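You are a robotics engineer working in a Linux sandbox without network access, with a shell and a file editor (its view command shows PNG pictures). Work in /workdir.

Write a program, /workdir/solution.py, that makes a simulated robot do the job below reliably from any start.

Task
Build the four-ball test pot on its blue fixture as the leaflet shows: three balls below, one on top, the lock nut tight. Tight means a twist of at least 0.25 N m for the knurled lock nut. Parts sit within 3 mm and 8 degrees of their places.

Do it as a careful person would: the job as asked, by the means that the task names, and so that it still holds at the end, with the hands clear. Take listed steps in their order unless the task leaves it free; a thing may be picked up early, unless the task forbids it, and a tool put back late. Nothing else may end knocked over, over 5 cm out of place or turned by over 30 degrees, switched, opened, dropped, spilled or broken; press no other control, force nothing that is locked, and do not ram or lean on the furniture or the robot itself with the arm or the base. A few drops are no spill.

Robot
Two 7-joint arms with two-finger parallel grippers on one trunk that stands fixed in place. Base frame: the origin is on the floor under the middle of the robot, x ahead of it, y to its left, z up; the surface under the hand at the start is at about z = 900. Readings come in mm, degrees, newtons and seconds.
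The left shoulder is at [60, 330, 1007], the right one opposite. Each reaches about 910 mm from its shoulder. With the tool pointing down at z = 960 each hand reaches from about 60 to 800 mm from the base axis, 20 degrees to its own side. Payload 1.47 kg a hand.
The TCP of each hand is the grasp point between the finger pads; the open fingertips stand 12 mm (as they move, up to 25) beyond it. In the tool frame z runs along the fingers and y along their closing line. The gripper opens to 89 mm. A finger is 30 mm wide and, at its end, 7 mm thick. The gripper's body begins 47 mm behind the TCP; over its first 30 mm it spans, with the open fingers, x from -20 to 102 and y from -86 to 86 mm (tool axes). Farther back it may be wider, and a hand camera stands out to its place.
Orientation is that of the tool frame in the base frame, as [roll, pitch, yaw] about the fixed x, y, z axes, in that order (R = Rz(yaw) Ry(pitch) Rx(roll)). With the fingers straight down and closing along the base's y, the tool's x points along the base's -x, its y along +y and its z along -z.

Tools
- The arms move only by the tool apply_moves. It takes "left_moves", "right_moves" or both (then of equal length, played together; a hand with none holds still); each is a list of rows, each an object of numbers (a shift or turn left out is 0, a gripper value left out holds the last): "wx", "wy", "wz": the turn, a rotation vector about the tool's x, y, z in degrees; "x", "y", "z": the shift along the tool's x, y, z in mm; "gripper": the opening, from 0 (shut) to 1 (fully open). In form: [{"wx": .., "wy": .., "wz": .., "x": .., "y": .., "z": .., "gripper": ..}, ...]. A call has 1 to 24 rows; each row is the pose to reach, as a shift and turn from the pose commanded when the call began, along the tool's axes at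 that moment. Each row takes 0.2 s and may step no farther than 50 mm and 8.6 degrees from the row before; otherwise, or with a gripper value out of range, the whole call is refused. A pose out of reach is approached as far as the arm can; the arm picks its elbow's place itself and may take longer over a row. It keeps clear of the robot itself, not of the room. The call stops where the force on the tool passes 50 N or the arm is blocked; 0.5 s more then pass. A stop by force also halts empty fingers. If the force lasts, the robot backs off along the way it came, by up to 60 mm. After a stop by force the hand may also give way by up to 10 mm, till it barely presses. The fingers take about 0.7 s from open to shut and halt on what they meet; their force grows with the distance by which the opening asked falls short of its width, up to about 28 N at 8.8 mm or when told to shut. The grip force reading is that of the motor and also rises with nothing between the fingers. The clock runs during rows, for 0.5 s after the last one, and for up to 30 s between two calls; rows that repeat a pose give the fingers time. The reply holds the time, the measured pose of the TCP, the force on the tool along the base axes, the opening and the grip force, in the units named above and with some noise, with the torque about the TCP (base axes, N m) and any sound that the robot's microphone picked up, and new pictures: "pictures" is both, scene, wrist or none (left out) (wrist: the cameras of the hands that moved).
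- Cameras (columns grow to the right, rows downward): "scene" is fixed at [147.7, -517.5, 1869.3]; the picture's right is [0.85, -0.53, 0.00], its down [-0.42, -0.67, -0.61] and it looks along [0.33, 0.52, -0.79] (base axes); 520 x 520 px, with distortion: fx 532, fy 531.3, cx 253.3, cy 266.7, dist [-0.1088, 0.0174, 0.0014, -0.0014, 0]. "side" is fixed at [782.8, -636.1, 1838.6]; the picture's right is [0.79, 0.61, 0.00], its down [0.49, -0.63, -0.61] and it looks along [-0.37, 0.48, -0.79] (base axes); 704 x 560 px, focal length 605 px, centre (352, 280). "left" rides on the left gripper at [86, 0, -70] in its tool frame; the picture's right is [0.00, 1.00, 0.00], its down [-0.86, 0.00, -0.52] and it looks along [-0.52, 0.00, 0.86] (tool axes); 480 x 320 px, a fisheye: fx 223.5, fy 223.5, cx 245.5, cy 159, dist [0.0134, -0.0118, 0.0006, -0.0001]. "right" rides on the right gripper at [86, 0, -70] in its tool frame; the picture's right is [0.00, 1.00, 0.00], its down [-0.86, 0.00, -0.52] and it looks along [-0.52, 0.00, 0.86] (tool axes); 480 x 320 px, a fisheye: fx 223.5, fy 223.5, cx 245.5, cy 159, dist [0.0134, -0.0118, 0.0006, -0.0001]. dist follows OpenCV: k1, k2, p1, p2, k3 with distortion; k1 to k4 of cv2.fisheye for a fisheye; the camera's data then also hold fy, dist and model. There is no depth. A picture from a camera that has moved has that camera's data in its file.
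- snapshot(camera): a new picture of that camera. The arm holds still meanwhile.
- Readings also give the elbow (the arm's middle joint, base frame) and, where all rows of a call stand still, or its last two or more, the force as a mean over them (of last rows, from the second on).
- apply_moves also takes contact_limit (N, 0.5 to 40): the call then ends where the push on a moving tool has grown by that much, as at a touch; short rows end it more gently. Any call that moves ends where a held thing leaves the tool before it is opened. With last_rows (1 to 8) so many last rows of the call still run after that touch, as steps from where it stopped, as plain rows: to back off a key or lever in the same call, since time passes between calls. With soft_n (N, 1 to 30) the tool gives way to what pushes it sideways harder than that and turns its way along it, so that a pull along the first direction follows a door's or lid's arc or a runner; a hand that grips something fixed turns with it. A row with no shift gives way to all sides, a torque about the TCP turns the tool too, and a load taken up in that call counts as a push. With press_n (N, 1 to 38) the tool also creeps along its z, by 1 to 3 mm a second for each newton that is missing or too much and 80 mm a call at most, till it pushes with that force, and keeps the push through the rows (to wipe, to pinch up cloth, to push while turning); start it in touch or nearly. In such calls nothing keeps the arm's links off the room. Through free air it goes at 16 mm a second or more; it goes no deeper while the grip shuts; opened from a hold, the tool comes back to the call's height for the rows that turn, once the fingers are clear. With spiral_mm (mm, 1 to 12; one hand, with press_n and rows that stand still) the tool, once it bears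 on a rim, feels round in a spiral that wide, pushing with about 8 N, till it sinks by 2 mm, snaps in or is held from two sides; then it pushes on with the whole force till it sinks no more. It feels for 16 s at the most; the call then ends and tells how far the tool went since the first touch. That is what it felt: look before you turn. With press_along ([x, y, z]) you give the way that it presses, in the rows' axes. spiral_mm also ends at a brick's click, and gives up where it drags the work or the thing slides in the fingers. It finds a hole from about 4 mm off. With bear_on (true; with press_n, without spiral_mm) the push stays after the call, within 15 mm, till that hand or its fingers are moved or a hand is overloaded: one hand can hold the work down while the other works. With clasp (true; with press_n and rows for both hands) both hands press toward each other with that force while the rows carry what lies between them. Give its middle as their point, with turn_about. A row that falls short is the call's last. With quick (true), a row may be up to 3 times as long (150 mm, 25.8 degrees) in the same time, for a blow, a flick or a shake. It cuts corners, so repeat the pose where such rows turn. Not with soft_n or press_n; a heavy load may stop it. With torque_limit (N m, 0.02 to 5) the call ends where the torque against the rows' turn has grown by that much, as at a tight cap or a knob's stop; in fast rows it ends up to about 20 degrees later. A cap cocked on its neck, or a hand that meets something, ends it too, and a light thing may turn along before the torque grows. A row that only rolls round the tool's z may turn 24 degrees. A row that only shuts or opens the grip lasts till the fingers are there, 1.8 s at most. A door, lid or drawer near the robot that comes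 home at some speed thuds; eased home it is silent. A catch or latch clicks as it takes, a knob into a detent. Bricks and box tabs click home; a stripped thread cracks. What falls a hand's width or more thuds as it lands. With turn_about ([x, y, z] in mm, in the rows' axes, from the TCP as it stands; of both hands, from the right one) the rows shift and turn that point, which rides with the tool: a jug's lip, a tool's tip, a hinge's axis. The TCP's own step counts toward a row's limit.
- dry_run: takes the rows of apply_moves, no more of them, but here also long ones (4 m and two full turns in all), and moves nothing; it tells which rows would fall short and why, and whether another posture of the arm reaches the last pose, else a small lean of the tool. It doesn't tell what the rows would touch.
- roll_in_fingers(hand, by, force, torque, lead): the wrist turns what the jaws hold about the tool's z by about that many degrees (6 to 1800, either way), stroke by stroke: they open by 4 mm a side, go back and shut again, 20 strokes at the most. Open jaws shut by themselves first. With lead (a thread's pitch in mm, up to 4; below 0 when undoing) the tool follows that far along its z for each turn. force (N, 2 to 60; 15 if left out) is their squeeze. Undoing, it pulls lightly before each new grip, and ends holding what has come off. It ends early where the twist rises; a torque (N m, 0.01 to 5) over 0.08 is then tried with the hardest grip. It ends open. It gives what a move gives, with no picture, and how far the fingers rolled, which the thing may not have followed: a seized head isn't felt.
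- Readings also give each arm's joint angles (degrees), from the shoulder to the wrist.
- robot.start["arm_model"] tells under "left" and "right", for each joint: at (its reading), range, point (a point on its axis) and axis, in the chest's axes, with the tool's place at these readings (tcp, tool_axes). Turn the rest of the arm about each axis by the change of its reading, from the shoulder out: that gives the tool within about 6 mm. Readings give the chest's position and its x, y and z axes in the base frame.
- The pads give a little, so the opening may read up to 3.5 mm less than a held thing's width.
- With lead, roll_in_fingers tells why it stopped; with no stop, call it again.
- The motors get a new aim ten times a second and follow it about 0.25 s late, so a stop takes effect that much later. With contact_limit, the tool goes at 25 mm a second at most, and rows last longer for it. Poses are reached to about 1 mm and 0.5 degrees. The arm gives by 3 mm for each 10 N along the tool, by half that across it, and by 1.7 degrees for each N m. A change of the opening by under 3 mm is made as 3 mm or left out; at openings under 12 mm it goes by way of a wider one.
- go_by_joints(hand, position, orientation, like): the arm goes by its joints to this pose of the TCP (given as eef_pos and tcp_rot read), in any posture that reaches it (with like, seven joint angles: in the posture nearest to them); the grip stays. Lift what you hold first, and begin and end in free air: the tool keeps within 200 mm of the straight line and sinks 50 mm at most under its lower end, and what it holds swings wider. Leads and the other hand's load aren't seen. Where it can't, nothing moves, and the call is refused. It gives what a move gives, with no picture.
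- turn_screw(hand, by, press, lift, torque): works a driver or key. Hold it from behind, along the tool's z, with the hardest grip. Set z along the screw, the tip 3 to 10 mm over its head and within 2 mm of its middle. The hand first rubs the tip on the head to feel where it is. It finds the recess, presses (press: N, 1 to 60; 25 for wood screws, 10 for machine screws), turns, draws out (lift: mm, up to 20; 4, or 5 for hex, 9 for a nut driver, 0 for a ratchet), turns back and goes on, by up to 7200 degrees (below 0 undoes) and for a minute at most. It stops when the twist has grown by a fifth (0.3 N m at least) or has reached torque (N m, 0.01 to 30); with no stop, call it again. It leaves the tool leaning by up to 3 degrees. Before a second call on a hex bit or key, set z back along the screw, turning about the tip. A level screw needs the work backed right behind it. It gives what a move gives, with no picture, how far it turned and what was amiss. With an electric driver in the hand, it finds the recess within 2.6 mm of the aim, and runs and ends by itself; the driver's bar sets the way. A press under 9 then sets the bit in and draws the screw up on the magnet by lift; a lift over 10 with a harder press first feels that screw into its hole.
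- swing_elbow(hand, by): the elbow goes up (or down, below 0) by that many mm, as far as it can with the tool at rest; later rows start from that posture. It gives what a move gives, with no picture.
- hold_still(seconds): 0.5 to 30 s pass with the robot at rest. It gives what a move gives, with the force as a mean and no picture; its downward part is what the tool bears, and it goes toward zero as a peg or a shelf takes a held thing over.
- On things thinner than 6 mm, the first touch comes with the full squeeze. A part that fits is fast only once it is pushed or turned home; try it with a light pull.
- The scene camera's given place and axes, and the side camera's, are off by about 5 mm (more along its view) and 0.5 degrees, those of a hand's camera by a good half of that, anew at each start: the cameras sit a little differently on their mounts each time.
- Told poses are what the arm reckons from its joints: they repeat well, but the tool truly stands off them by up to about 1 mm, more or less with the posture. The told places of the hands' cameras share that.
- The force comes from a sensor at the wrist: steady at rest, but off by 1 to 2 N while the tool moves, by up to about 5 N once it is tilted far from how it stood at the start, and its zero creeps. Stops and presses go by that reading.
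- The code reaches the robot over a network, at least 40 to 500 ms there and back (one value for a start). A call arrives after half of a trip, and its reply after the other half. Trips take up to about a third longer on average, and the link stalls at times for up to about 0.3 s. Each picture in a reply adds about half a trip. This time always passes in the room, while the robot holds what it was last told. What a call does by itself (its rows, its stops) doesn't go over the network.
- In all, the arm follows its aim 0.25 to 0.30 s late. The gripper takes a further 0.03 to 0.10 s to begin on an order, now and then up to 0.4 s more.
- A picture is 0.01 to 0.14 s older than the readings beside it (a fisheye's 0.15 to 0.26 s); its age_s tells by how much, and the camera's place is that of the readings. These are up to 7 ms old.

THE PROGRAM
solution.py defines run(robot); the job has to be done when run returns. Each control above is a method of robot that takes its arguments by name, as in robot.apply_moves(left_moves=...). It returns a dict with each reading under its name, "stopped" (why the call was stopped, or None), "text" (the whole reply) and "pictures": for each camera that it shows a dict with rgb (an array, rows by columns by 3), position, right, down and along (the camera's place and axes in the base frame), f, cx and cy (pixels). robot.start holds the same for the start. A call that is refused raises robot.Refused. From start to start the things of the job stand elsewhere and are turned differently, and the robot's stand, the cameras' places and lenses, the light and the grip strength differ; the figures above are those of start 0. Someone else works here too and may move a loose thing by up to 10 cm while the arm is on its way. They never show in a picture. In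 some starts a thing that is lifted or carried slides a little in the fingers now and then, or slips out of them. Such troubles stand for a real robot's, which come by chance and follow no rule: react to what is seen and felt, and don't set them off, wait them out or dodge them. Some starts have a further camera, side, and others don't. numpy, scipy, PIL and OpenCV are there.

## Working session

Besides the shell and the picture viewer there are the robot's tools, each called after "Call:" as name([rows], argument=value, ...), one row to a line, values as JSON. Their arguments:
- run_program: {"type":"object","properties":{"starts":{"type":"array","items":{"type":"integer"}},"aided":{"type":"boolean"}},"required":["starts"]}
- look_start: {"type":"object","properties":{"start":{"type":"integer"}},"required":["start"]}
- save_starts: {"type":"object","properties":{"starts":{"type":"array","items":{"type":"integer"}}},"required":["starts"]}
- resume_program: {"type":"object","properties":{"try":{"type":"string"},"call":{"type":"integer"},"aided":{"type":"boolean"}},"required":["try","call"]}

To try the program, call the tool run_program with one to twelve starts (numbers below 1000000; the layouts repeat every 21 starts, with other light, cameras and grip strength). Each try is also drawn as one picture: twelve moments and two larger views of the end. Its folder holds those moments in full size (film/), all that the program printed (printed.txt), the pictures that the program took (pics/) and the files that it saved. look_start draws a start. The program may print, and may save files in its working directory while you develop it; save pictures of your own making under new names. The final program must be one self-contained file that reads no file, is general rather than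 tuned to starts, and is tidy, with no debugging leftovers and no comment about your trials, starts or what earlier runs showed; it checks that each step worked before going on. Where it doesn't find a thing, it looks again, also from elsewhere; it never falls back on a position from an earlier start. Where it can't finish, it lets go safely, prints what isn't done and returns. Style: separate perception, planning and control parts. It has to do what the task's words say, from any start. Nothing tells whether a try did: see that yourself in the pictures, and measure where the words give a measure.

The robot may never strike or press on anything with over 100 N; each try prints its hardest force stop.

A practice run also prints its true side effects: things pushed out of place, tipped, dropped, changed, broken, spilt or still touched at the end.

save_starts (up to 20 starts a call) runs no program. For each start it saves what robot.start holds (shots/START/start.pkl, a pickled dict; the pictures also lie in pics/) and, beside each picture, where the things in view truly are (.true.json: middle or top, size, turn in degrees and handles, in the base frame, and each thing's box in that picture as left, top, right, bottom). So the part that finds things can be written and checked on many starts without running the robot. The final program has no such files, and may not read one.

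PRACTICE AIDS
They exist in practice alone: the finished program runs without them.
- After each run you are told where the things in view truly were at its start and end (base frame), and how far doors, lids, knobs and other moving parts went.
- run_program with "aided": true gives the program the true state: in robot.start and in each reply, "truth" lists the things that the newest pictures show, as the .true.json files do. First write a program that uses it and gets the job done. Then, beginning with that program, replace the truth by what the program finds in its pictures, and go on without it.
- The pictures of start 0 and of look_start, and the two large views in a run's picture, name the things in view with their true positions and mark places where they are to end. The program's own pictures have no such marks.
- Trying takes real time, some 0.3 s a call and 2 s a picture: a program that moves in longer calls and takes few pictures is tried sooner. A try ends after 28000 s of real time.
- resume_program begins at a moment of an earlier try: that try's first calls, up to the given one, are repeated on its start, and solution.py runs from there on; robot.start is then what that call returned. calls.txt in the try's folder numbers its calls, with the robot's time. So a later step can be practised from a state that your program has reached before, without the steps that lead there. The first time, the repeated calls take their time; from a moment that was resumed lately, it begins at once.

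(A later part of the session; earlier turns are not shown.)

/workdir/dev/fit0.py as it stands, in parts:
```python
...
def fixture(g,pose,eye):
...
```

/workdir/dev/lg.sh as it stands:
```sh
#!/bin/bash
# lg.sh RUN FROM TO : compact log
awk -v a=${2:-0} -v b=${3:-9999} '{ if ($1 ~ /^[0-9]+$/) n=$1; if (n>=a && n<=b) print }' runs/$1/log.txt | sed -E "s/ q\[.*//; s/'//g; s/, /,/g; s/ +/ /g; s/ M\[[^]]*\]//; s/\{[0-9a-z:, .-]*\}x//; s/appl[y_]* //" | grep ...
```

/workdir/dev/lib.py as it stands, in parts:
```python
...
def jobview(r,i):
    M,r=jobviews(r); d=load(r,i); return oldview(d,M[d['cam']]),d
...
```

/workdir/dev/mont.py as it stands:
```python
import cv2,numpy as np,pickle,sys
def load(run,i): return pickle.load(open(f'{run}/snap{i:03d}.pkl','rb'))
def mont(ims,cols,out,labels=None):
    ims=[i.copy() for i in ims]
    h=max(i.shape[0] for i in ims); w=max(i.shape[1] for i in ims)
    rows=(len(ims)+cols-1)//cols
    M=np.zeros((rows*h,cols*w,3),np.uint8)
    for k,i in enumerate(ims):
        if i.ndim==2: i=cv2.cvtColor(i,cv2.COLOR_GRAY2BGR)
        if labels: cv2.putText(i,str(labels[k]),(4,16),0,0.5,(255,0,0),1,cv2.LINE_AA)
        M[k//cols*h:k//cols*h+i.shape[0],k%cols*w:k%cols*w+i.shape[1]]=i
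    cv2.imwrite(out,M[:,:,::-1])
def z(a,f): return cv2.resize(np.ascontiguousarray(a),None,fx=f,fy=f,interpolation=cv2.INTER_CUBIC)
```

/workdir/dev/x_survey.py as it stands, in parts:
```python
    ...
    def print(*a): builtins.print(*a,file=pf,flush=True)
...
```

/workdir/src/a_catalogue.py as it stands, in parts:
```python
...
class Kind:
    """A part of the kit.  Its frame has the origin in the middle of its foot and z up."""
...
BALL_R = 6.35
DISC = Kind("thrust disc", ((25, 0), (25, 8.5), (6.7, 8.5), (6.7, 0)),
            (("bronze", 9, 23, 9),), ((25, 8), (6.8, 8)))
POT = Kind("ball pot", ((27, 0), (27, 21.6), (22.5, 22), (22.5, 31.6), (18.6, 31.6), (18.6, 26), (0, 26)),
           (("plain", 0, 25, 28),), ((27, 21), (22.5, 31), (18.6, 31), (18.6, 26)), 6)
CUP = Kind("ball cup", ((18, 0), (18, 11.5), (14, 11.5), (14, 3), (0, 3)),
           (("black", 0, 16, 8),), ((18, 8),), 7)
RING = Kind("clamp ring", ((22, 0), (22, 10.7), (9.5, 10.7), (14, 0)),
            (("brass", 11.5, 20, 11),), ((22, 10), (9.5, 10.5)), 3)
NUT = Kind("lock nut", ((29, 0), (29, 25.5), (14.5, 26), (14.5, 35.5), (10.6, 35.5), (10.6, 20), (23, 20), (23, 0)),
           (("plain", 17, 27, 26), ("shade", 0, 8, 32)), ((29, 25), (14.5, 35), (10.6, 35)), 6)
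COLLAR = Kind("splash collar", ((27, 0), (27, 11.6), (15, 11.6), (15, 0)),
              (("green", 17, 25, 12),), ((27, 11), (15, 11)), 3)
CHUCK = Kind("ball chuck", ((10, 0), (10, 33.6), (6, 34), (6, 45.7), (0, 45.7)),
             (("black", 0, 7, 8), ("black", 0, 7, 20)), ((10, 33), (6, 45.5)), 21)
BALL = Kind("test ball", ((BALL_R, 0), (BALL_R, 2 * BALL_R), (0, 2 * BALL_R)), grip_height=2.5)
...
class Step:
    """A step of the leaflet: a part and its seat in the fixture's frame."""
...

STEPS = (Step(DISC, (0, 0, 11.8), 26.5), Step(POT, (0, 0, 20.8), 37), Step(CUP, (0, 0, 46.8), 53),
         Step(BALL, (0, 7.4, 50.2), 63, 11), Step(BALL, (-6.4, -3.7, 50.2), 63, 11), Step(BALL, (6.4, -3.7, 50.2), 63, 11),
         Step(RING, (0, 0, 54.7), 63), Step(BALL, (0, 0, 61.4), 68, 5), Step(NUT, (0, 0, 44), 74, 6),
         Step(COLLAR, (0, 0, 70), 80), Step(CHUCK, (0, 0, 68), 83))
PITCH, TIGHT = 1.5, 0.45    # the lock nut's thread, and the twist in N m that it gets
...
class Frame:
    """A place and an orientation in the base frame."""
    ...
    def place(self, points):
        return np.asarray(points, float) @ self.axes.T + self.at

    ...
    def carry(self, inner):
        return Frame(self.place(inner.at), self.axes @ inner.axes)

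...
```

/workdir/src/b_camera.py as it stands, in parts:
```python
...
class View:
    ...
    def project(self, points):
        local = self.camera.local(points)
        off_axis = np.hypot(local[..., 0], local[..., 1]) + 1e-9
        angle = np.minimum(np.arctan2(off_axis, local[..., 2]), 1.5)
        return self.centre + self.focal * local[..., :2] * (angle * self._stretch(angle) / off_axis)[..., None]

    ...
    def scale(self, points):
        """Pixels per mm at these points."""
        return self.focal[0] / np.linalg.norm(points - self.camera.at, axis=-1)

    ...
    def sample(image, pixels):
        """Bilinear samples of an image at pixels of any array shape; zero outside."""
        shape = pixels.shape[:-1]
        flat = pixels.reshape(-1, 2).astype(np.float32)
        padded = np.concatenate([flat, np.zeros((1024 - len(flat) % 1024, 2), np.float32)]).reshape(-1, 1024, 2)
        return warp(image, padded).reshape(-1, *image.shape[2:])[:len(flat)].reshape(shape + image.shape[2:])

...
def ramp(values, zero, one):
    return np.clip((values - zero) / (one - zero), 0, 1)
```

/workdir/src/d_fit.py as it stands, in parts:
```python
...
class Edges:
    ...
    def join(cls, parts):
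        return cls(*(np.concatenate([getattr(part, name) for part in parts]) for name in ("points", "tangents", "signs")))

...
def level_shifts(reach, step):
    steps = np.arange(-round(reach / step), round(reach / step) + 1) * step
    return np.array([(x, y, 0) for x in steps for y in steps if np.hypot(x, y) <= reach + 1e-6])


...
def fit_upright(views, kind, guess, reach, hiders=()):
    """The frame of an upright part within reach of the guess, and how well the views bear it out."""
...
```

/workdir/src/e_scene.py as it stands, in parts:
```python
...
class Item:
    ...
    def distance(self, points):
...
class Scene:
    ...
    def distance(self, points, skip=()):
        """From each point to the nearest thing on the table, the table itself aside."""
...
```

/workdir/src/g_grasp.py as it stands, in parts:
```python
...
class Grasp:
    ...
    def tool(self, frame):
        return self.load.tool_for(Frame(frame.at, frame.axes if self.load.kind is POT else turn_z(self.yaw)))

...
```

```bash
cd /workdir; W=220 dev/lg.sh 017_start2 40 400
```

```text
40 60.1 go_by l > [548.9,-72.1,1008.6] [180.0,0.0,-39.6] g88.9 gf0.1 F[0.2,0.4,0.2] 
42 63.4 go_by l > [516.6,-138.9,998.0] [180.0,0.0,70.5] g88.9 gf0.1 F[0.0,0.2,0.2] 
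 # calibrate left [-0.59 -0.06 -1.82 -0.19 -0.06 -0.29] [590.03 -80.19 899.98] -90.10
 # locate_parts ring[708. -53.] collar[ 385. -154.] disc[412. 27.] cup[690. 31.] nut[ 529. -449.] pot[644. 226.] chuck[ 590. -270.]
 # locate_balls 0.30[ 722. -426. 900.] 0.30[ 680. -215. 900.] 0.29[ 670. -431. 900.] 0.24[468. -28. 900.] 0.15[596. 475. 900.] 0.14[647. 193. 900.]
 # STEP 0 thrust disc after call 43
44 96.5 go_by l > [412.2,26.7,954.9] [179.9,-0.2,-40.7] g88.9 gf0.1 F[0.7,0.3,0.4] 
45 97.7 l 1x{gripper: 0.76} > [412.0,26.5,954.2] [179.9,-0.2,-40.7] g67.9 gf0.0 F[0.4,-0.1,0.0] 
 # relocate thrust disc [412.15 26.82 900. ] -> [412.65 27.34 900. ] yaw 0.0 true-est [ 0.35 -0.34 0. ] tilt 0
47 100.4 l 10x{x: -0.04,y: -0.9,z: 29.86} {contact_limit: 3.0} > [412.9,27.5,924.3] [179.9,-0.1,-40.7] g67.9 gf0.0 F[0.2,0.1,0.3] 
48 102.1 l 1x{gripper: 0.0} > [412.9,27.4,924.5] [-180.0,-0.2,-40.7] g49.7 gf22.2 F[0.2,-0.1,0.1] 
49 103.1 l 2x{z: -20.0} > [412.6,27.2,944.8] [-180.0,-0.2,-40.7] g49.7 gf22.3 F[0.3,0.1,-1.4] 
 # INHAND thrust disc [-0.39 0.54 -0.82] tilt 0 z 20
51 104.5 l 2x{z: -33.46} > [412.6,27.6,977.9] [-180.0,-0.2,-40.7] g49.7 gf22.0 F[0.3,-0.1,-1.4] 
52 106.5 l 7x{x: 204.65,y: -34.12,z: -0.1,wz: -2.99} > [590.2,-80.4,978.7] [179.8,-0.1,-37.8] g49.7 gf22.4 F[0.5,-0.5,-0.8] 
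53 107.4 l 1x{x: -0.13,y: -0.03,z: 20.3} > [589.9,-80.4,957.9] [179.8,-0.1,-37.8] g49.7 gf21.4 F[0.3,-0.2,-1.9] 
 # INHAND thrust disc [-0.99 0.16 0.28] tilt 0 z 33
55 110.0 l 9x{x: -0.01,y: -0.12,z: 24.1} {contact_limit: 3.0} > [590.1,-79.9,936.2] [179.8,-0.1,-37.8] g49.7 gf21.9 F[0.2,-0.1,-0.4] stopped in row 9 (left hand): the force on the tool changed by as much as was asked; th
56 111.0 l 1x{gripper: 0.69} > [590.2,-80.0,936.3] [179.8,-0.1,-37.8] g61.2 gf0.2 F[0.0,0.1,0.0] 
57 111.9 l 1x{z: -30.0} > [590.0,-79.6,966.4] [179.8,-0.2,-37.8] g61.2 gf0.0 F[0.0,-0.1,0.4] 
 # stack disc[ 0. 1. 16.]
 # STEP 1 ball pot after call 58
59 113.4 l 1x{z: -20.0} > [589.6,-79.7,986.6] [179.8,-0.1,-37.8] g61.2 gf0.1 F[0.1,0.1,-0.1] 
60 117.0 go_by l > [643.9,226.9,986.0] [-179.9,0.0,-154.1] g61.2 gf0.0 F[-0.2,-0.2,0.0] 
61 117.8 l 1x{x: -0.03,y: -0.31,z: 20.59} > [644.6,226.1,966.2] [-179.9,0.0,-154.0] g61.2 gf0.0 F[0.3,-0.4,0.3] 
62 118.8 l 1x{gripper: 0.81} > [644.1,225.7,965.8] [-179.9,-0.1,-154.1] g72.4 gf0.0 F[0.4,0.0,0.1] 
 # relocate ball pot [644.23 226.37 900. ] -> [643.74 226.5 900. ] yaw -174.0 true-est [-0.42 -0.11 0. ] tilt 0 yaw -174.0
64 122.1 l 13x{x: 0.23,y: 0.71,z: 37.87} {contact_limit: 3.0} > [643.9,226.5,927.5] [-179.9,-0.1,-154.1] g72.4 gf0.1 F[0.1,0.0,0.2] 
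65 123.3 l 1x{gripper: 0.0} > [643.7,226.6,927.4] [-180.0,-0.1,-154.0] g53.9 gf22.1 F[0.6,0.5,0.2] 
66 124.3 l 2x{z: -20.0} > [643.6,226.4,948.0] [-180.0,-0.1,-154.0] g53.9 gf21.6 F[-0.1,0.1,-5.0] 
 # INHAND ball pot [-0.67 -0.32 -0.92] tilt 0 z 20
68 125.6 l 2x{z: -44.17} > [644.3,226.9,991.3] [-180.0,-0.2,-154.0] g53.9 gf21.8 F[0.3,0.4,-6.1] 
69 128.4 l 11x{x: 183.03,y: -252.16,z: -0.33,wz: -83.9} > [590.7,-79.1,992.1] [-180.0,0.2,-69.9] g53.9 gf21.8 F[0.9,0.6,-5.0] 
70 129.3 l 1x{x: 0.4,y: 0.5,z: 20.07} > [589.5,-80.6,971.6] [180.0,0.1,-70.1] g53.9 gf21.8 F[0.4,0.0,-5.9] 
 # INHAND ball pot [-0.22 0.38 -0.42] tilt 0 z 44
72 132.1 l 9x{x: -0.1,y: -0.32,z: 25.52} {contact_limit: 3.0} > [590.3,-80.5,948.4] [179.9,0.1,-70.1] g53.9 gf21.8 F[0.1,0.3,-4.8] stopped in row 9 (left hand): the force on the tool changed by as much as was asked; the 
73 133.1 l 1x{gripper: 0.74} > [590.4,-80.6,948.7] [180.0,0.1,-70.1] g65.5 gf0.0 F[0.4,-0.2,0.1] 
74 134.7 l 1x{z: -37.6} > [589.4,-80.6,984.7] [179.9,0.2,-70.1] g65.5 gf0.0 F[0.1,0.0,0.5] 
 # stack disc[ 0. 1. 16.] pot[ 0. -32. 37.]
 # STEP 2 ball cup after call 75
76 136.7 l 1x{z: -20.0} > [590.0,-80.9,1005.0] [179.9,0.1,-70.1] g65.5 gf0.1 F[0.2,0.0,0.1] 
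77 138.2 go_by l > [658.9,46.4,1005.2] [179.9,0.0,-25.3] g65.5 gf0.1 F[-0.2,0.0,0.0] 
78 139.1 l 2x{x: 26.47,y: 0.24,z: 44.05} > [682.0,34.6,961.0] [179.9,0.0,-25.5] g65.5 gf0.1 F[0.1,0.2,0.2] 
79 140.9 l 1x{gripper: 0.61} > [682.9,34.6,961.7] [179.9,0.0,-25.5] g53.5 gf0.1 F[0.3,0.1,0.0] 
 # relocate ball cup [689.82 31.21 900. ] -> [689.61 32.86 900. ] yaw 0.0 true-est [ 0.39 -0.86 0. ] tilt 0
81 143.8 l 11x{x: -0.92,y: -1.43,z: 30.16} {contact_limit: 3.0} > [682.4,35.6,931.3] [-180.0,0.0,-25.5] g53.5 gf0.0 F[0.3,0.2,0.0] 
82 144.8 l 1x{gripper: 0.0} > [682.3,35.6,931.0] [-180.0,0.0,-25.5] g35.7 gf21.6 F[0.2,0.2,0.1] 
83 145.8 l 2x{z: -20.0} > [682.6,36.3,951.3] [179.9,0.0,-25.5] g35.7 gf21.3 F[0.0,0.3,-0.4] 
 # INHAND ball cup [ 0.1 -0.25 0.04] tilt 0 z 20
85 147.4 l 3x{x: -36.01,y: 0.06,z: -60.02} > [649.6,51.6,1010.8] [179.9,0.0,-25.5] g35.7 gf22.3 F[0.3,0.0,-0.5] 
86 149.1 l 5x{x: -5.35,y: 142.87,z: -0.22,wz: 12.36} > [583.8,-75.6,1010.9] [179.8,0.1,-37.5] g35.7 gf21.8 F[0.3,-0.2,-0.6] 
87 150.1 l 1x{x: -0.13,y: -0.09,z: 19.83} > [583.4,-75.0,991.4] [179.8,0.0,-37.5] g35.7 gf21.5 F[0.5,0.4,-0.8] 
 # INHAND ball cup [-0.51 0.47 0.14] tilt 0 z 60
89 152.3 l 6x{x: 0.21,y: 0.03,z: 15.78} {contact_limit: 3.0} > [583.8,-75.6,978.3] [179.8,0.0,-37.5] g35.7 gf22.0 F[0.3,-0.1,0.7] stopped in row 6 (left hand): the force on the tool changed by as much as was asked; the c
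90 153.3 l 1x{gripper: 0.54} > [583.8,-75.5,978.2] [179.8,0.0,-37.5] g47.9 gf0.2 F[0.3,0.2,0.2] 
91 154.2 l 1x{z: -30.0} > [584.1,-75.4,1008.3] [179.8,-0.1,-37.5] g47.9 gf0.1 F[0.3,0.0,0.4] 
 # stack disc[ 0. 1. 16.] pot[ 0. -32. 37.] cup[ 0. -0. 53.]
 # STEP 3 test ball after call 92
93 160.1 go_by l > [300.1,450.2,1150.1] [-180.0,-0.1,0.0] g47.9 gf0.1 F[0.6,0.3,0.3] 
94 163.0 go_by r > [468.4,-28.5,957.8] [-180.0,-0.1,36.4] g88.9 gf0.0 F[0.4,0.4,0.0] 
95 165.1 r 1x{gripper: 0.34} > [468.6,-27.5,957.9] [-180.0,-0.1,36.4] g30.8 gf0.1 F[0.5,0.5,0.2] 
 # relocate test ball [468.5 -27.5 900. ] -> [469.7 -27.5 900. ] yaw 0.0 true-est [-0.7 -0.5 -0.5] tilt 0
97 168.0 r 11x{x: 0.23,y: 0.48,z: 30.32} {contact_limit: 3.0} > [468.9,-28.3,927.2] [-180.0,-0.1,36.4] g30.8 gf0.0 F[0.4,0.4,-0.2] 
98 169.0 r 1x{gripper: 0.0} > [468.6,-27.3,927.4] [-180.0,-0.1,36.4] g12.9 gf21.9 F[0.6,0.3,0.3] 
99 170.0 r 2x{z: -20.0} > [469.3,-28.2,947.4] [-180.0,-0.1,36.4] g12.9 gf21.8 F[-0.2,0.5,-0.8] 
 # INHAND test ball [-0.75 0.47 0.46] tilt 0 z 20
101 171.4 r 3x{z: -70.09} > [468.8,-28.2,1016.9] [-180.0,0.0,36.4] g12.9 gf22.0 F[0.1,0.5,0.0] 
102 173.0 r 5x{x: 71.79,y: 118.45,z: -0.29,wz: 11.61} > [597.4,-80.3,1018.0] [-180.0,-0.2,25.1] g12.9 gf21.8 F[0.3,0.5,0.0] 
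103 174.0 r 1x{x: -0.18,y: 0.04,z: 20.26} > [597.0,-80.2,997.4] [180.0,0.0,25.1] g12.9 gf22.0 F[0.3,0.2,-0.2] 
 # INHAND test ball [-0.34 0.72 0.46] tilt 0 z 70
105 175.2 r 3x{x: -0.02,y: 0.17,z: 8.76} {contact_limit: 3.0} > [596.8,-80.0,987.9] [180.0,0.1,25.1] g12.9 gf21.7 F[0.2,0.7,-0.4] 
106 176.2 r 1x{gripper: 0.23} > [596.8,-80.0,987.9] [180.0,0.0,25.1] g21.3 gf0.1 F[0.4,0.7,-0.2] 
107 177.8 r 1x{z: -30.0} > [597.0,-80.1,1017.9] [180.0,0.0,25.1] g21.3 gf0.0 F[-0.1,0.4,-0.2] 
 # stack disc[ 0. 1. 16.] pot[ 0. -32. 37.] cup[ 0. -0. 53.] ball[ 7. -0. 57.]
 # STEP 4 test ball after call 108
109 181.8 go_by r > [645.6,-427.4,956.9] [-179.9,-0.1,-9.4] g21.3 gf0.0 F[0.1,-0.2,0.2] 
110 182.6 r 1x{x: 24.08,y: -0.18,z: -0.27} > [669.2,-431.0,957.1] [-180.0,-0.2,-9.3] g21.3 gf0.1 F[0.6,0.1,0.6] 
111 184.3 r 1x{gripper: 0.34} > [670.1,-430.8,957.9] [-180.0,-0.1,-9.3] g30.4 gf0.1 F[0.0,0.5,-0.2] 
 # relocate test ball [ 669.5 -431. 900. ] -> [ 671.9 -432.6 900. ] yaw 0.0 true-est [-3.9 0.6 -0.5] tilt 0
113 187.2 r 11x{x: -1.52,y: 1.37,z: 30.15} {contact_limit: 3.0} > [668.0,-432.2,928.0] [-180.0,-0.1,-9.3] g30.4 gf0.1 F[0.3,0.6,-0.2] 
114 188.2 r 1x{gripper: 0.0} > [668.0,-432.3,928.1] [-180.0,-0.1,-9.3] g12.9 gf22.4 F[0.3,0.5,-0.1] 
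115 189.2 r 2x{z: -20.0} > [668.2,-432.5,947.5] [-180.0,-0.1,-9.3] g12.9 gf22.0 F[0.3,0.4,-0.7] 
 # INHAND test ball [-0.15 0.53 0.56] tilt 1 z 20
117 190.9 r 3x{z: -69.77} > [668.4,-432.2,1018.4] [-180.0,-0.1,-9.4] g12.9 gf22.0 F[0.0,0.2,0.0] 
118 194.2 r 13x{x: -139.63,y: -339.92,z: 0.46,wz: -35.35} > [586.6,-74.1,1017.3] [-180.0,0.1,25.8] g12.9 gf21.8 F[0.4,0.5,0.0] 
119 195.2 r 1x{x: -0.27,y: -0.12,z: 19.91} > [585.9,-74.0,997.0] [180.0,0.1,25.7] g12.9 gf21.7 F[0.6,0.7,-0.5] 
 # INHAND test ball [0.13 0.04 1.06] tilt 1 z 70
121 196.5 r 3x{x: 0.03,y: 0.08,z: 8.56} {contact_limit: 3.0} > [585.7,-73.7,989.0] [180.0,0.1,25.7] g12.9 gf21.8 F[0.7,0.3,-0.3] 
122 197.5 r 1x{gripper: 0.23} > [585.6,-73.7,989.0] [180.0,0.1,25.8] g21.3 gf0.1 F[0.6,0.2,-0.1] 
123 198.2 r 1x{z: -30.0} > [585.8,-74.2,1018.0] [180.0,0.1,25.8] g21.3 gf0.1 F[0.2,0.6,-0.3] 
 # stack disc[ 0. 1. 16.] pot[ 0. -32. 37.] cup[ 0. -0. 53.] ball[-7. 3. 57.]T41 ball[ 7. -1. 57.]T7
 # STEP 5 test ball after call 124
125 201.9 go_by r > [679.8,-214.3,1017.6] [179.9,0.0,10.7] g21.3 gf0.1 F[-0.7,0.6,-0.5] 
126 203.7 r 2x{x: 0.03,y: 0.36,z: 60.59} > [680.5,-215.7,958.2] [179.9,0.0,10.8] g21.3 gf0.1 F[0.3,0.6,-0.4] 
127 204.7 r 1x{gripper: 0.34} > [680.5,-215.7,958.3] [179.9,0.0,10.8] g30.4 gf0.0 F[0.1,0.4,-0.6] 
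 # relocate test ball [ 680. -215. 900.] -> [ 683.2 -215. 900. ] yaw 0.0 true-est [-2.2 0. -0.5] tilt 0
129 207.6 r 11x{x: 0.71,y: -0.4,z: 30.62} {contact_limit: 3.0} > [680.8,-214.9,927.5] [179.9,0.0,10.8] g30.4 gf0.1 F[0.2,0.3,0.1] 
130 208.8 r 1x{gripper: 0.0} > [680.8,-214.9,927.3] [179.9,0.0,10.8] g12.9 gf22.0 F[0.3,0.4,0.0] 
131 209.8 r 2x{z: -20.0} > [680.8,-215.1,947.9] [179.9,0.0,10.8] g12.9 gf22.0 F[0.3,0.7,-0.3] 
 # INHAND test ball [ 0.22 -0.1 -0.04] tilt 1 z 20
133 212.0 r 3x{z: -69.83} > [681.1,-215.3,1016.3] [179.9,0.0,10.7] g12.9 gf22.1 F[0.9,0.7,-0.2] 
134 213.8 r 6x{x: -69.96,y: -143.42,z: -0.59,wz: -14.3} > [585.6,-87.0,1017.0] [179.8,0.0,24.8] g12.9 gf22.3 F[0.4,0.5,-0.7] 
135 214.6 r 1x{x: 0.2,y: 0.05,z: 19.76} > [586.0,-86.6,998.3] [179.9,-0.1,24.8] g12.9 gf21.7 F[0.3,0.5,0.2] 
 # INHAND test ball [-0.2 0.33 0.36] tilt 1 z 71
137 216.1 r 4x{x: -0.06,y: 0.14,z: 9.21} {contact_limit: 3.0} > [585.8,-86.5,987.8] [179.9,0.0,24.8] g12.9 gf22.3 F[0.1,0.5,-0.3] 
138 217.1 r 1x{gripper: 0.23} > [585.7,-86.4,987.9] [179.9,0.0,24.8] g21.3 gf0.0 F[0.2,0.5,-0.1] 
139 218.0 r 1x{z: -30.0} > [585.9,-86.8,1018.5] [179.9,0.0,24.8] g21.3 gf0.0 F[0.4,0.5,-0.2] 
 # stack disc[ 0. 1. 16.] pot[ 0. -32. 37.] cup[ 0. -0. 53.] ball[-4. 7. 57.]T7 ball[ 7. 1. 57.]T2 ball[-4. -6. 57.]T7
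 # STEP 6 clamp ring after call 140
141 219.9 go_by r > [680.4,-62.7,1017.8] [180.0,-5.1,38.0] g21.3 gf0.0 F[0.8,0.3,-0.2] 
142 221.2 r 2x{x: 29.57,y: 9.36,z: 63.2} > [713.5,-48.9,957.3] [-179.9,-5.0,38.0] g21.3 gf0.1 F[0.1,0.4,0.6] 
143 222.4 r 1x{gripper: 0.7} > [713.5,-49.0,957.5] [180.0,-5.1,38.0] g61.2 gf0.0 F[0.0,0.3,-0.1] 
 # relocate clamp ring [708.1 -52.87 900. ] -> [708.94 -52.52 900. ] yaw 0.0 true-est [ 0.06 0.52 -0.5 ] tilt 0
145 225.1 r 10x{x: -1.53,y: 0.04,z: 29.81} {contact_limit: 3.0} > [714.4,-48.7,928.2] [-179.9,-5.1,38.0] g61.2 gf0.0 F[0.1,1.0,-0.3] 
146 226.8 r 1x{gripper: 0.0} > [714.4,-48.6,928.2] [180.0,-5.1,38.0] g43.8 gf21.8 F[-0.3,1.1,-0.2] 
147 227.8 r 2x{x: 1.74,z: -19.92} > [714.6,-48.2,948.3] [180.0,-5.1,38.0] g43.8 gf22.3 F[0.2,0.4,-1.2] 
 # INHAND clamp ring [0.82 0.16 1.21] tilt 0 z 21
149 229.4 r 3x{x: -34.1,y: -10.7,z: -72.76} > [675.7,-64.7,1017.7] [180.0,-5.1,38.0] g43.8 gf21.8 F[0.7,0.2,-0.1] 
150 231.4 r 3x{x: -70.51,y: -39.35,z: -6.17,wx: -1.13,wz: 12.88} > [596.2,-77.3,1017.3] [-179.9,-5.1,25.2] g43.8 gf21.5 F[0.7,0.8,-0.8] 
151 232.4 r 1x{x: -1.89,y: 0.07,z: 19.71} > [596.8,-76.9,998.4] [-179.9,-5.1,25.3] g43.8 gf21.7 F[0.4,0.3,-1.1] 
 # INHAND clamp ring [0.21 0.36 1.25] tilt 0 z 71
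153 234.7 r 7x{x: -2.1,y: 0.13,z: 18.04} {contact_limit: 3.0} > [596.3,-77.1,983.1] [-179.9,-5.1,25.3] g43.8 gf21.9 F[0.3,0.3,0.2] stopped in row 7 (right hand): the force on the tool changed by as much as was asked; the
154 235.7 r 1x{gripper: 0.63} > [596.3,-77.1,983.0] [-179.9,-5.1,25.3] g56.0 gf0.1 F[0.5,0.5,0.1] 
155 237.2 r 1x{x: 2.61,z: -29.89} > [595.1,-77.4,1011.8] [-179.9,-5.1,25.3] g56.0 gf0.1 F[0.5,0.4,-0.1] 
 # stack disc[ 0. 1. 16.] pot[ 0. -32. 37.] cup[ 0. 1. 53.] ball[-3. 7. 57.]T7 ball[ 8. 1. 57.]T2 ball[-3. -5. 57.]T8 ring[ 1. 1. 60.]T2
 # STEP 7 test ball after call 156
157 240.1 go_by r > [721.9,-426.9,1011.7] [180.0,0.1,-8.4] g56.0 gf0.1 F[1.0,0.8,0.2] 
158 241.1 r 2x{x: 0.02,y: -0.21,z: 54.63} > [722.0,-426.7,958.4] [179.9,0.1,-8.3] g56.0 gf0.0 F[0.6,0.7,0.4] 
159 242.1 r 1x{gripper: 0.34} > [721.9,-426.5,957.2] [179.9,0.1,-8.3] g31.1 gf0.0 F[0.5,0.1,-0.2] 
 # relocate test ball [ 722. -426.5 900. ] -> [ 720.8 -427.3 900. ] yaw 0.0 true-est [ 0.2 0.3 -0.5] tilt 0
161 245.0 r 11x{x: -0.88,y: 0.58,z: 30.12} {contact_limit: 3.0} > [721.0,-426.9,926.9] [179.9,0.1,-8.3] g31.1 gf0.1 F[0.6,0.6,-0.1] 
162 246.3 r 1x{gripper: 0.0} > [721.1,-426.9,927.0] [179.9,0.1,-8.3] g12.9 gf21.4 F[0.4,0.8,-0.2] 
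163 248.1 r 2x{z: -20.0} > [721.1,-426.8,948.1] [179.9,0.1,-8.3] g12.9 gf21.8 F[0.0,0.7,-0.4] 
 # INHAND test ball [-0.04 0.18 -0.84] tilt 1 z 21
165 250.6 r 3x{x: -44.93,y: -0.03,z: -74.88} > [677.0,-420.1,1021.6] [179.9,0.1,-8.3] g12.9 gf21.8 F[0.5,0.9,0.0] 
166 254.4 r 12x{x: -135.14,y: -323.61,z: -0.44,wz: -33.51} > [590.0,-81.2,1022.8] [179.9,0.0,25.1] g12.9 gf21.7 F[-0.1,0.3,-0.5] 
167 255.2 r 1x{x: 0.01,y: -0.37,z: 20.16} > [589.5,-81.2,1003.3] [179.9,-0.1,25.1] g12.9 gf21.9 F[0.3,0.3,-0.4] 
 # INHAND test ball [ 0.5 -0.01 0.36] tilt 1 z 76
169 256.6 r 4x{x: 0.24,y: -0.26,z: 9.01} {contact_limit: 3.0} > [589.7,-80.8,994.0] [179.9,0.0,25.1] g12.9 gf22.1 F[0.2,0.5,-0.2] 
170 257.6 r 1x{gripper: 0.23} > [589.6,-80.8,994.0] [179.9,0.0,25.1] g21.3 gf0.1 F[0.3,0.4,-0.1] 
171 258.6 r 1x{z: -30.0} > [589.4,-80.1,1024.0] [179.9,-0.1,25.1] g21.3 gf0.0 F[0.2,0.2,0.3] 
 # stack disc[ 0. 1. 16.] pot[ 0. -32. 37.] cup[ 0. 1. 53.] ball[ 0. 1. 68.]T15 ball[-3. 7. 57.]T7 ball[ 8. 1. 57.]T2 ball[-3. -5. 57.]T8 ring[ 1. 1. 60.]T2
 # STEP 8 lock nut after call 172
173 260.5 go_by r > [528.5,-450.8,1024.3] [-179.8,0.1,-14.0] g21.3 gf0.1 F[0.3,0.8,0.0] 
174 261.5 r 2x{x: 0.21,y: -0.86,z: 55.41} > [529.6,-449.0,969.4] [-179.9,0.0,-14.0] g21.3 gf0.0 F[0.8,0.4,-0.1] 
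175 262.7 r 1x{gripper: 0.85} > [529.5,-449.0,969.0] [-179.9,0.0,-14.4] g76.3 gf0.1 F[0.4,0.7,-0.2] 
 # relocate lock nut [ 529.34 -449.24 900. ] -> [ 529.51 -449.16 900. ] yaw 0.0 true-est [-0.51 0.16 0. ] tilt 0
177 266.2 r 14x{x: 0.05,y: 0.09,z: 41.8} {contact_limit: 3.0} > [529.9,-448.8,926.8] [-179.9,0.0,-14.4] g76.3 gf0.0 F[0.1,0.2,-0.1] 
178 267.9 r 1x{gripper: 0.0} > [529.9,-448.7,927.0] [-179.9,0.0,-14.4] g57.7 gf21.8 F[0.4,0.4,0.3] 
179 268.9 r 2x{z: -20.0} > [529.7,-448.9,947.5] [-179.9,0.0,-14.4] g57.7 gf22.0 F[0.5,0.0,-3.0] 
 # INHAND lock nut [-0.65 0.29 0.26] tilt 0 z 20
181 270.5 r 3x{z: -81.02} > [530.1,-448.8,1028.1] [-179.9,0.0,-14.4] g57.7 gf22.3 F[0.3,0.4,-2.6] 
182 273.8 r 13x{x: -32.67,y: -371.7,z: -0.09,wz: -39.47} > [589.8,-80.4,1027.6] [179.9,0.0,25.1] g57.7 gf21.2 F[0.1,0.1,-2.9] 
183 275.6 r 1x{x: -0.07,y: 0.03,z: 19.66} > [590.0,-79.6,1008.7] [179.9,0.0,25.1] g57.7 gf21.6 F[-0.1,0.7,-3.3] 
 # INHAND lock nut [-1.08 -0.08 -0.53] tilt 0 z 81
185 278.9 r 12x{x: -0.33,y: 0.35,z: 33.71} {contact_limit: 3.0} > [590.1,-79.9,976.4] [180.0,-0.2,25.1] g57.7 gf22.1 F[3.1,1.4,-2.7] stopped in row 12 (right hand): the force on the tool changed by as much as was asked; 
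186 280.0 r 1x{gripper: 0.78} > [589.3,-79.9,976.6] [180.0,-0.2,25.1] g69.6 gf0.0 F[0.2,0.6,-0.1] 
187 280.8 r 1x{x: -0.26,y: 0.56,z: -0.77} {contact_limit: 3.0} > [589.3,-81.0,977.7] [180.0,-0.2,25.1] g69.6 gf0.1 F[0.0,0.3,-0.3] 
188 331.5 roll_ r {by: 720,force: 30,torque: 0.45,lead: 1.5} > [589.7,-80.1,974.8] [179.8,-0.5,25.5] g72.4 gf0.1 F[0.1,0.1,-0.5] {fingers rolled: 720.0,strokes: 6}
189 390.7 roll_ r {by: 720,force: 30,torque: 0.45,lead: 1.5} > [589.8,-80.2,972.4] [179.7,-1.0,13.5] g72.8 gf0.0 F[0.4,0.3,0.0] the twist at the wrist rose to the torque asked for {fingers rolled: 706.0,strokes: 7}
190 402.8 roll_ r {by: 720,force: 30,torque: 0.45,lead: 1.5} > [590.0,-80.0,972.1] [179.6,-1.1,7.2] g71.8 gf0.1 F[0.2,0.7,0.1] the twist at the wrist rose to the torque asked for {fingers rolled: 1.0,strokes: 2}
191 403.8 r 2x{x: 0.8,y: 0.29,z: -41.49,wx: 0.4,wz: 0.01} > [590.0,-80.5,1013.2] [-179.9,-1.0,7.1] g71.8 gf0.0 F[0.5,1.0,-0.3] 
 # stack disc[ 0. 1. 16.] pot[ 1. -32. 37.] cup[ 0. 1. 53.] ball[ 0. 1. 68.]T15 ball[-3. 7. 57.]T3 ball[ 7. -0. 57.]T4 ball[-4. -5. 57.]T9 ring[ 0. 1. 60.] nut[ 1. 1. 62.]
 # STEP 9 splash collar after call 192
193 407.2 go_by r > [384.7,-153.6,955.0] [-179.8,0.0,28.6] g71.8 gf0.1 F[0.4,0.8,0.1] 
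194 408.0 r 1x{gripper: 0.81} > [385.4,-153.5,955.5] [-179.9,0.1,28.5] g71.8 gf0.0 F[0.2,0.8,-0.1] 
 # relocate splash collar [ 385.22 -153.92 900. ] -> [ 386.01 -154.64 900. ] yaw 0.0 true-est [-0.01 1.64 0. ] tilt 0
196 410.9 r 11x{x: 0.25,y: 1.28,z: 30.27} {contact_limit: 3.0} > [385.8,-154.4,925.7] [-179.8,0.1,28.5] g71.8 gf0.1 F[0.7,0.7,-0.2] 
197 412.7 r 1x{gripper: 0.0} > [386.2,-155.5,925.7] [-179.9,0.1,28.5] g53.2 gf21.6 F[0.2,1.0,-0.4] 
198 413.8 r 2x{z: -20.0} > [386.2,-155.1,945.1] [-179.8,0.1,28.5] g53.2 gf21.5 F[0.2,0.4,-0.5] 
 # INHAND splash collar [-0.09 -0.12 0.13] tilt 0 z 20
200 415.3 r 3x{z: -86.7} > [385.6,-155.1,1031.7] [-179.9,0.2,28.5] g53.2 gf21.5 F[0.5,0.6,-0.5] 
201 417.7 r 8x{x: 214.75,y: 31.54,z: -0.15,wz: 3.22} > [590.1,-80.0,1031.4] [-180.0,0.1,25.1] g53.2 gf21.6 F[0.2,0.9,-0.9] 
202 418.7 r 1x{x: -0.29,y: 0.15,z: 19.7} > [589.4,-80.4,1012.3] [-180.0,0.1,25.1] g53.2 gf22.6 F[0.5,0.6,-0.6] 
 # INHAND splash collar [0.32 0.8 0.33] tilt 0 z 87
204 421.0 r 7x{x: 0.11,y: 0.12,z: 19.65} {contact_limit: 3.0} > [589.8,-80.6,995.4] [-180.0,0.1,25.1] g53.2 gf22.0 F[0.0,0.9,-0.1] stopped in row 7 (right hand): the force on the tool changed by as much as was asked; the
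205 422.0 r 1x{gripper: 0.73} > [589.8,-80.6,995.4] [-180.0,0.1,25.1] g65.5 gf0.0 F[-0.1,0.7,-0.4] 
206 422.8 r 1x{z: -30.0} > [589.3,-80.8,1024.2] [-180.0,0.1,25.1] g65.5 gf0.1 F[0.1,0.7,-0.3] 
 # stack disc[ 0. 1. 16.] pot[ 1. -32. 37.] cup[ 0. 1. 53.] ball[ 0. 1. 68.]T15 ball[-3. 7. 57.]T3 ball[ 7. -0. 57.]T4 ball[-4. -5. 57.]T9 ring[ 0. 1. 60.] collar[ 0. -0. 76.] nut[ 1. 1. 62.]
 # STEP 10 ball chuck after call 207
208 424.8 go_by r > [589.1,-270.9,1025.1] [-179.7,0.0,6.2] g65.5 gf0.1 F[0.4,0.2,0.0] 
209 425.8 r 1x{x: 0.29,y: -0.67,z: 42.26} > [589.0,-268.5,982.3] [-180.0,0.2,6.5] g65.5 gf0.0 F[0.5,0.9,-0.5] 
210 426.9 r 1x{gripper: 0.43} > [589.2,-268.4,983.0] [-180.0,0.1,6.5] g37.4 gf0.2 F[0.4,0.7,-0.4] 
 # relocate ball chuck [ 589.53 -269.5 900. ] -> [ 589.22 -270.07 900. ] yaw 0.0 true-est [0.78 1.07 0. ] tilt 0
212 430.3 r 13x{x: -0.17,y: 1.36,z: 36.76} {contact_limit: 3.0} > [589.7,-269.7,945.9] [-180.0,0.1,6.5] g37.4 gf0.0 F[0.5,0.7,-0.1] 
213 431.5 r 1x{gripper: 0.0} > [589.7,-269.7,946.0] [-180.0,0.1,6.5] g20.3 gf22.0 F[0.5,0.4,0.3] 
214 432.6 r 2x{z: -20.0} > [589.4,-269.6,966.0] [-180.0,0.1,6.5] g20.3 gf21.7 F[0.1,0.5,-1.3] 
 # INHAND ball chuck [-0.4 0.35 0.01] tilt 0 z 20
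216 434.3 r 4x{z: -90.04} > [589.3,-270.0,1055.3] [-180.0,0.2,6.5] g20.3 gf21.8 F[0.3,0.3,-1.6] 
217 436.3 r 7x{x: 21.84,y: -188.07,z: -0.36,wz: -18.7} > [590.5,-80.8,1056.2] [180.0,0.1,25.2] g20.3 gf21.6 F[0.3,0.4,-0.7] 
218 437.2 r 1x{x: -0.3,y: -0.3,z: 20.09} > [589.2,-80.7,1035.9] [180.0,0.1,25.2] g20.3 gf22.3 F[0.3,0.6,-1.4] 
 # INHAND ball chuck [-0.27 0.19 -0.09] tilt 0 z 90
220 439.2 r 9x{x: 0.27,y: 0.03,z: 24.44} {contact_limit: 3.0} > [590.3,-80.0,1023.8] [180.0,0.0,25.2] g20.3 gf21.5 F[0.8,1.2,-1.4] stopped in row 7 (right hand): the force on the tool changed by as much as was asked; the
221 457.0 r 6x{} {press_n: 10,press_along: [-0.0,-0.0,1.0],spiral_mm: 3} > [589.5,-79.7,1012.6] [179.5,-0.7,25.7] g19.9 gf21.9 F[2.2,-2.1,7.1] {the right tool went since the first touch: [-1.1,0.2,-2.1]}
222 458.8 r 1x{gripper: 0.36} > [589.4,-79.8,1013.0] [179.5,-0.6,25.7] g31.1 gf0.1 F[0.4,0.6,-0.6] 
223 459.6 r 1x{x: 0.45,y: 0.32,z: -36.7,wx: 0.5,wz: 0.01} > [587.6,-77.3,1041.4] [-179.7,0.2,25.2] g31.1 gf0.0 F[0.3,0.3,-0.9] 
 # TROUBLE the hand fell short
```

```bash
cd /workdir; cat > dev/t_cup.py <<'E'
from lib import *
ims=[];lab=[]
for r in ['017_start2','017_start3','017_start4','017_start14']:
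    log=open(f'runs/{r}/log.txt').read().split('\n')
    for k,l in enumerate(log):
        if '# stack' in l and 'cup' in l and 'nut' not in l:
            n=int(log[k-1].split('#')[-1]); v,d=jobview(r,n)
            c=[t for t in d['truth'] if t['name']=='black ball cup'][0]['centre']
            u,w=v.project(np.array(c,float)+(0,0,4)).round().astype(int)
            ims.append(zoom(d['rgb'][w-50:w+50,u-50:u+50],2.5)); lab.append(f'{r[9:]} {n}')
mont(ims,6,'v/b.png',lab)
E
python3 dev/t_cup.py
```

```text
(no output)
```

View /workdir/v/b.png

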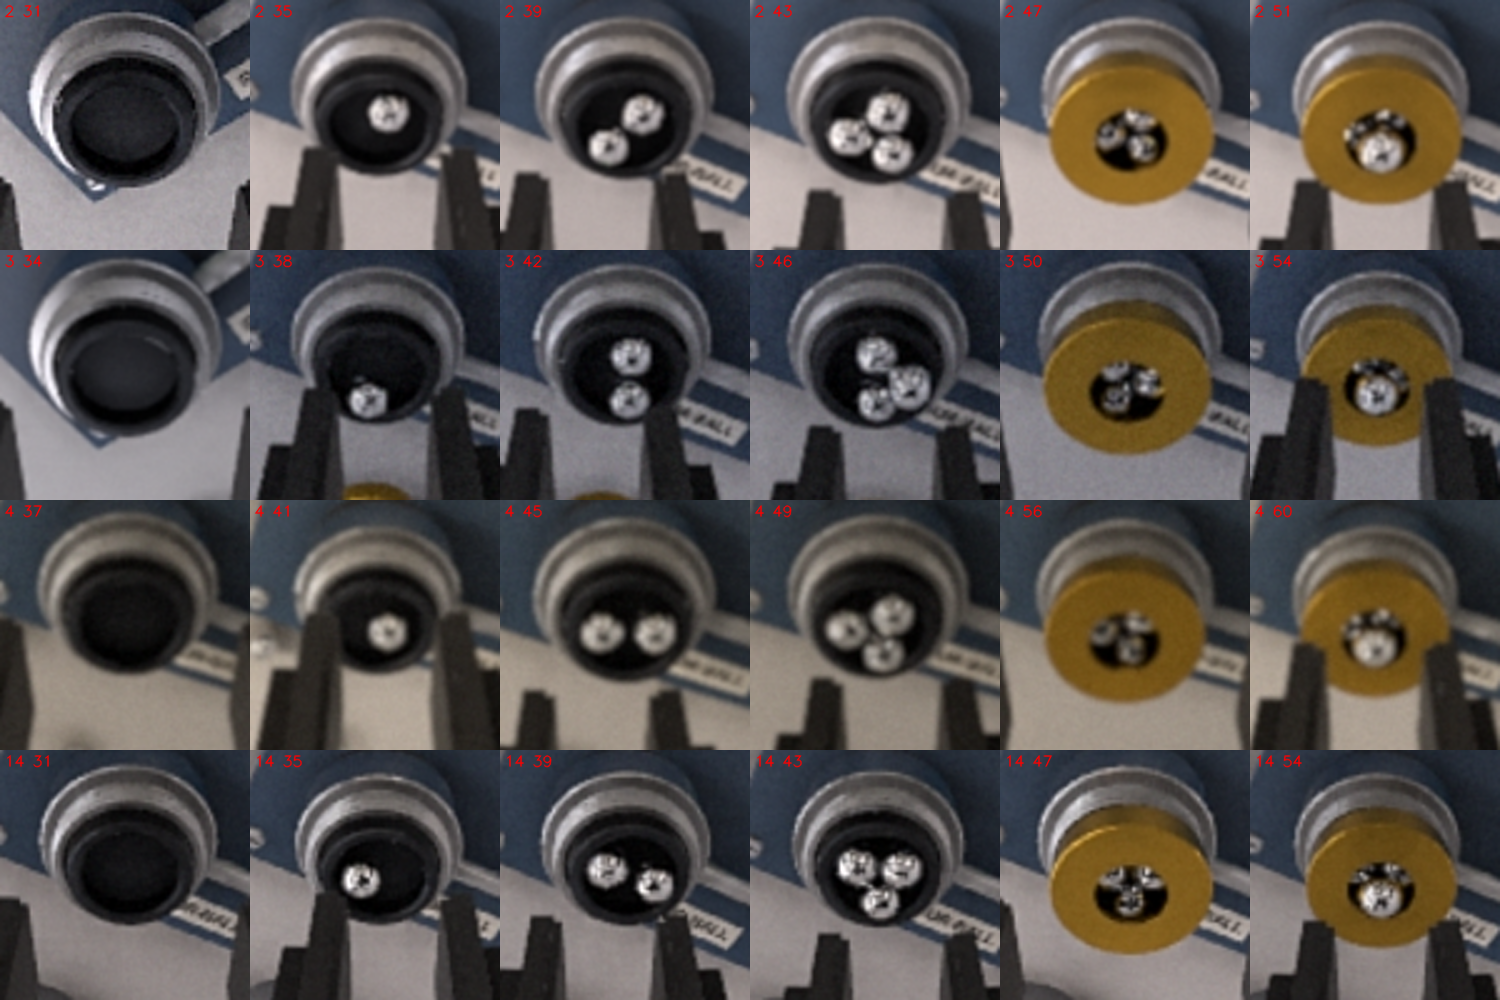

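```bash
cd /workdir; cat >> src/e_scene.py <<'E'


def locate_bedded(view, fixture):
    """The frames of the balls in the cup: light spots on its black floor."""
    feet = fixture.place(level_shifts(TRIO_R + 1.5, 0.5) + (0, 0, TRIO_Z))
    middles, spot = feet + (0, 0, BALL_R), level_shifts(4.5, 1.0)[:, :2]
    pixels = view.project(middles)[:, None] + spot * view.scale(middles)[:, None, None]
    light, found = view.sample(ramp(view.light, -1.1, -0.3) * view.clear, pixels).mean(1), []
    while light.max() > 0.4:
        found.append(Frame(feet[np.argmax(light)]))
        light[np.linalg.norm(feet - found[-1].at, axis=1) < 9] = 0
    return found
E
python3 - <<'E'
import re
p='/workdir/src/a_catalogue.py'; s=open(p).read()
s=s.replace('''STEPS = (Step(DISC, (0, 0, 11.8), 26.5), Step(POT, (0, 0, 20.8), 37), Step(CUP, (0, 0, 46.8), 53),
         Step(BALL, (0, 7.4, 50.2), 63, 11), Step(BALL, (-6.4, -3.7, 50.2), 63, 11), Step(BALL, (6.4, -3.7, 50.2), 63, 11),
         Step(RING, (0, 0, 54.7), 63), Step(BALL, (0, 0, 61.4), 68, 5), Step(NUT, (0, 0, 44), 74, 6),
         Step(COLLAR, (0, 0, 70), 80), Step(CHUCK, (0, 0, 68), 83))''','''TRIO_R, TRIO_Z, TRIO_ANGLES = 7.4, 50.2, (90.0, -150.0, -30.0)
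LOWER_BALL, TOP_BALL = Step(BALL, (0, 0, TRIO_Z), 63, 11.5), Step(BALL, (0, 0, 61.4), 68, 4)
STEPS = (Step(DISC, (0, 0, 11.8), 26.5), Step(POT, (0, 0, 20.8), 37), Step(CUP, (0, 0, 46.8), 53, 0.5),
         LOWER_BALL, LOWER_BALL, LOWER_BALL, Step(RING, (0, 0, 54.7), 63), TOP_BALL, Step(NUT, (0, 0, 44), 74, 6),
         Step(COLLAR, (0, 0, 70), 80), Step(CHUCK, (0, 0, 69), 83))''')
s=s.replace('''(("black", 0, 16, 8),), ((18, 8),), 7)''','''(("black", 0, 16, 8),), ((18, 8),), 5)''')
s=s.replace('''RING = Kind("clamp ring", ((22, 0), (22, 10.7), (9.5, 10.7), (14, 0)),''','''RING = Kind("clamp ring", ((22, 0), (22, 10.7), (9.5, 10.7), (14, 4), (18.7, 4), (18.7, 0)),''')
open(p,'w').write(s)
E
cat > dev/t_cup.py <<'E'
from lib import *
import state
TN={'thrust disc':'disc','ball pot':'pot','ball cup':'cup','clamp ring':'ring','lock nut':'nut','splash collar':'collar','ball chuck':'chuck'}
for r in ['017_start2','017_start3','017_start4','017_start14','017_start6','017_start8','017_start9']:
    log=open(f'runs/{r}/log.txt').read().split('\n'); S=pickle.load(open(f'runs/{r}/state_end.pkl','rb')); i=-1; o=[]
    for k,l in enumerate(log):
        if '# STEP' in l: i=int(l.split()[2])
        if '# stack' in l:
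            n=int(log[k-1].split('#')[-1]); v,d=jobview(r,n); fx=Frame(*S['fixtures'][v.hand]); st=STEPS[i]
            if i in(2,3,4,5):
                f=locate_bedded(v,fx); tb=[np.array(t['centre'],float) for t in d['truth'] if t['name']=='steel test ball' and np.hypot(*(t['centre']-fx.at)[:2])<20]
                o.append(f'[{len(f)}/{len(tb)} '+' '.join(f'{min(np.linalg.norm((b.at-t)[:2]) for t in tb):.1f}' for b in f if tb)+']')
            if st.kind is not BALL:
                hid=[(s.kind,fx.carry(Frame(np.array(s.seat,float)))) for s in STEPS[:i] if s.kind is not BALL]
                g=fx.carry(Frame(np.array(st.seat,float))); f,s=fit_upright([v],st.kind,g,4,hid)
                nx=[s for s in STEPS[i+1:] if s.kind is not BALL][:1]
                o.append(f'{TN[st.kind.name]} {s:.2f} d{f.distance(g):.1f}')
                for s2 in nx:
                    g2=fx.carry(Frame(np.array(s2.seat,float))); f2,ss=fit_upright([v],s2.kind,g2,4,hid+[(st.kind,g)]); o[-1]+=f' (next {ss:.2f} d{f2.distance(g2):.1f})'
    print(r,' | '.join(o))
E
python3 dev/t_cup.py
```

```text
017_start2 disc 0.53 d1.4 (next 0.11 d3.4) | pot 0.46 d0.1 (next 0.34 d4.3) | [0/0 ] | cup 0.42 d0.8 (next 0.35 d4.4) | [1/1 2.5] | [2/2 2.3 2.1] | [3/3 3.0 2.7 2.3] | ring 0.58 d1.2 (next 0.16 d3.4) | nut 0.45 d1.8 (next 0.24 d3.4) | collar 0.46 d2.2 (next 0.13 d2.2)
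017_start3 disc 0.53 d0.4 (next 0.09 d1.8) | pot 0.51 d0.2 (next 0.34 d4.4) | [0/0 ] | cup 0.47 d2.0 (next 0.37 d3.7) | [1/1 1.2] | [2/2 1.5 0.2] | [3/3 1.5 4.2 1.1] | ring 0.58 d1.1 (next 0.14 d1.9) | nut 0.52 d0.3 (next 0.25 d2.1) | collar 0.48 d0.9 (next 0.15 d0.2)
017_start4 disc 0.52 d1.0 (next 0.08 d1.2) | pot 0.49 d0.9 (next 0.26 d1.9) | [0/0 ] | cup 0.41 d0.7 (next 0.25 d3.3) | [1/1 3.0] | [2/2 3.2 3.5] | [3/3 2.6 2.5 0.6] | ring 0.57 d1.2 (next 0.16 d2.2)
017_start14 disc 0.56 d0.9 (next 0.13 d3.3) | pot 0.45 d1.2 (next 0.26 d3.0) | [0/0 ] | cup 0.46 d0.9 (next 0.24 d2.4) | [1/1 2.3] | [2/2 2.3 2.5] | [3/3 2.3 2.7 1.4] | ring 0.56 d0.3 (next 0.13 d3.3) | nut 0.49 d0.6 (next 0.27 d2.4) | collar 0.45 d0.9 (next 0.14 d4.6) | chuck 0.38 d1.2
017_start6 disc 0.54 d0.8 (next 0.09 d1.7) | pot 0.51 d0.1 (next 0.26 d1.3) | [0/0 ] | cup 0.47 d0.9 (next 0.27 d2.7) | [1/1 1.9] | [2/2 1.5 1.6] | [3/3 1.2 0.8 1.5]
017_start8 disc 0.44 d0.9 (next 0.11 d2.6)
017_start9 
```

```bash
cd /workdir; cat > /tmp/t.py <<'E'
from lib import *
src=open('src/e_scene.py').read()
for hh in (1.0,1.3,1.6):
    exec(src[src.index('def locate_bedded'):].replace('(0, 0, BALL_R)',f'(0,0,{hh}*BALL_R)'))
    E=[]
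    for r in ['017_start2','017_start3','017_start4','017_start14','017_start6']:
        log=open(f'runs/{r}/log.txt').read().split('\n'); S=pickle.load(open(f'runs/{r}/state_end.pkl','rb')); i=-1; o=[]
        for k,l in enumerate(log):
            if '# STEP' in l: i=int(l.split()[2])
            if '# stack' in l and i in(3,4,5):
                n=int(log[k-1].split('#')[-1]); v,d=jobview(r,n); fx=Frame(*S['fixtures'][v.hand])
                f=locate_bedded(v,fx); tb=[np.array(t['centre'],float) for t in d['truth'] if t['name']=='steel test ball' and np.hypot(*(t['centre']-fx.at)[:2])<20]
                assert len(f)==len(tb)
                for b in f:
                    t=min(tb,key=lambda t:np.linalg.norm((b.at-t)[:2]))
                    if t[2]<959: E.append(((b.at-t)*(1,1,0))@v.tool.axes)
    E=np.array(E); print(hh,E.mean(0),E.std(0),np.abs(E).max(0))
E
PYTHONPATH=dev python3 /tmp/t.py
```

```text
Traceback (most recent call last):
  File "/tmp/t.py", line 1, in <module>
    from lib import *
  File "/workdir/dev/lib.py", line 3, in <module>
    from mont import mont,load,z as zoom
  File "/workdir/dev/mont.py", line 1, in <module>
    import cv2,numpy as np,pickle,sys
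ModuleNotFoundError: No module named 'cv2'
```

```bash
cd /workdir; echo $PYTHONPATH; cp /tmp/t.py dev/t_tmp.py; python3 dev/t_tmp.py
```

```text
1.0 [-1.7   0.32 -0.01] [1.02 0.75 0.05] [3.38 1.68 0.26]
1.3 [-0.69  0.38 -0.01] [0.76 0.6  0.03] [2.45 1.73 0.16]
1.6 [ 0.38  0.42 -0.  ] [0.68 0.61 0.  ] [1.52 1.73 0.02]
```

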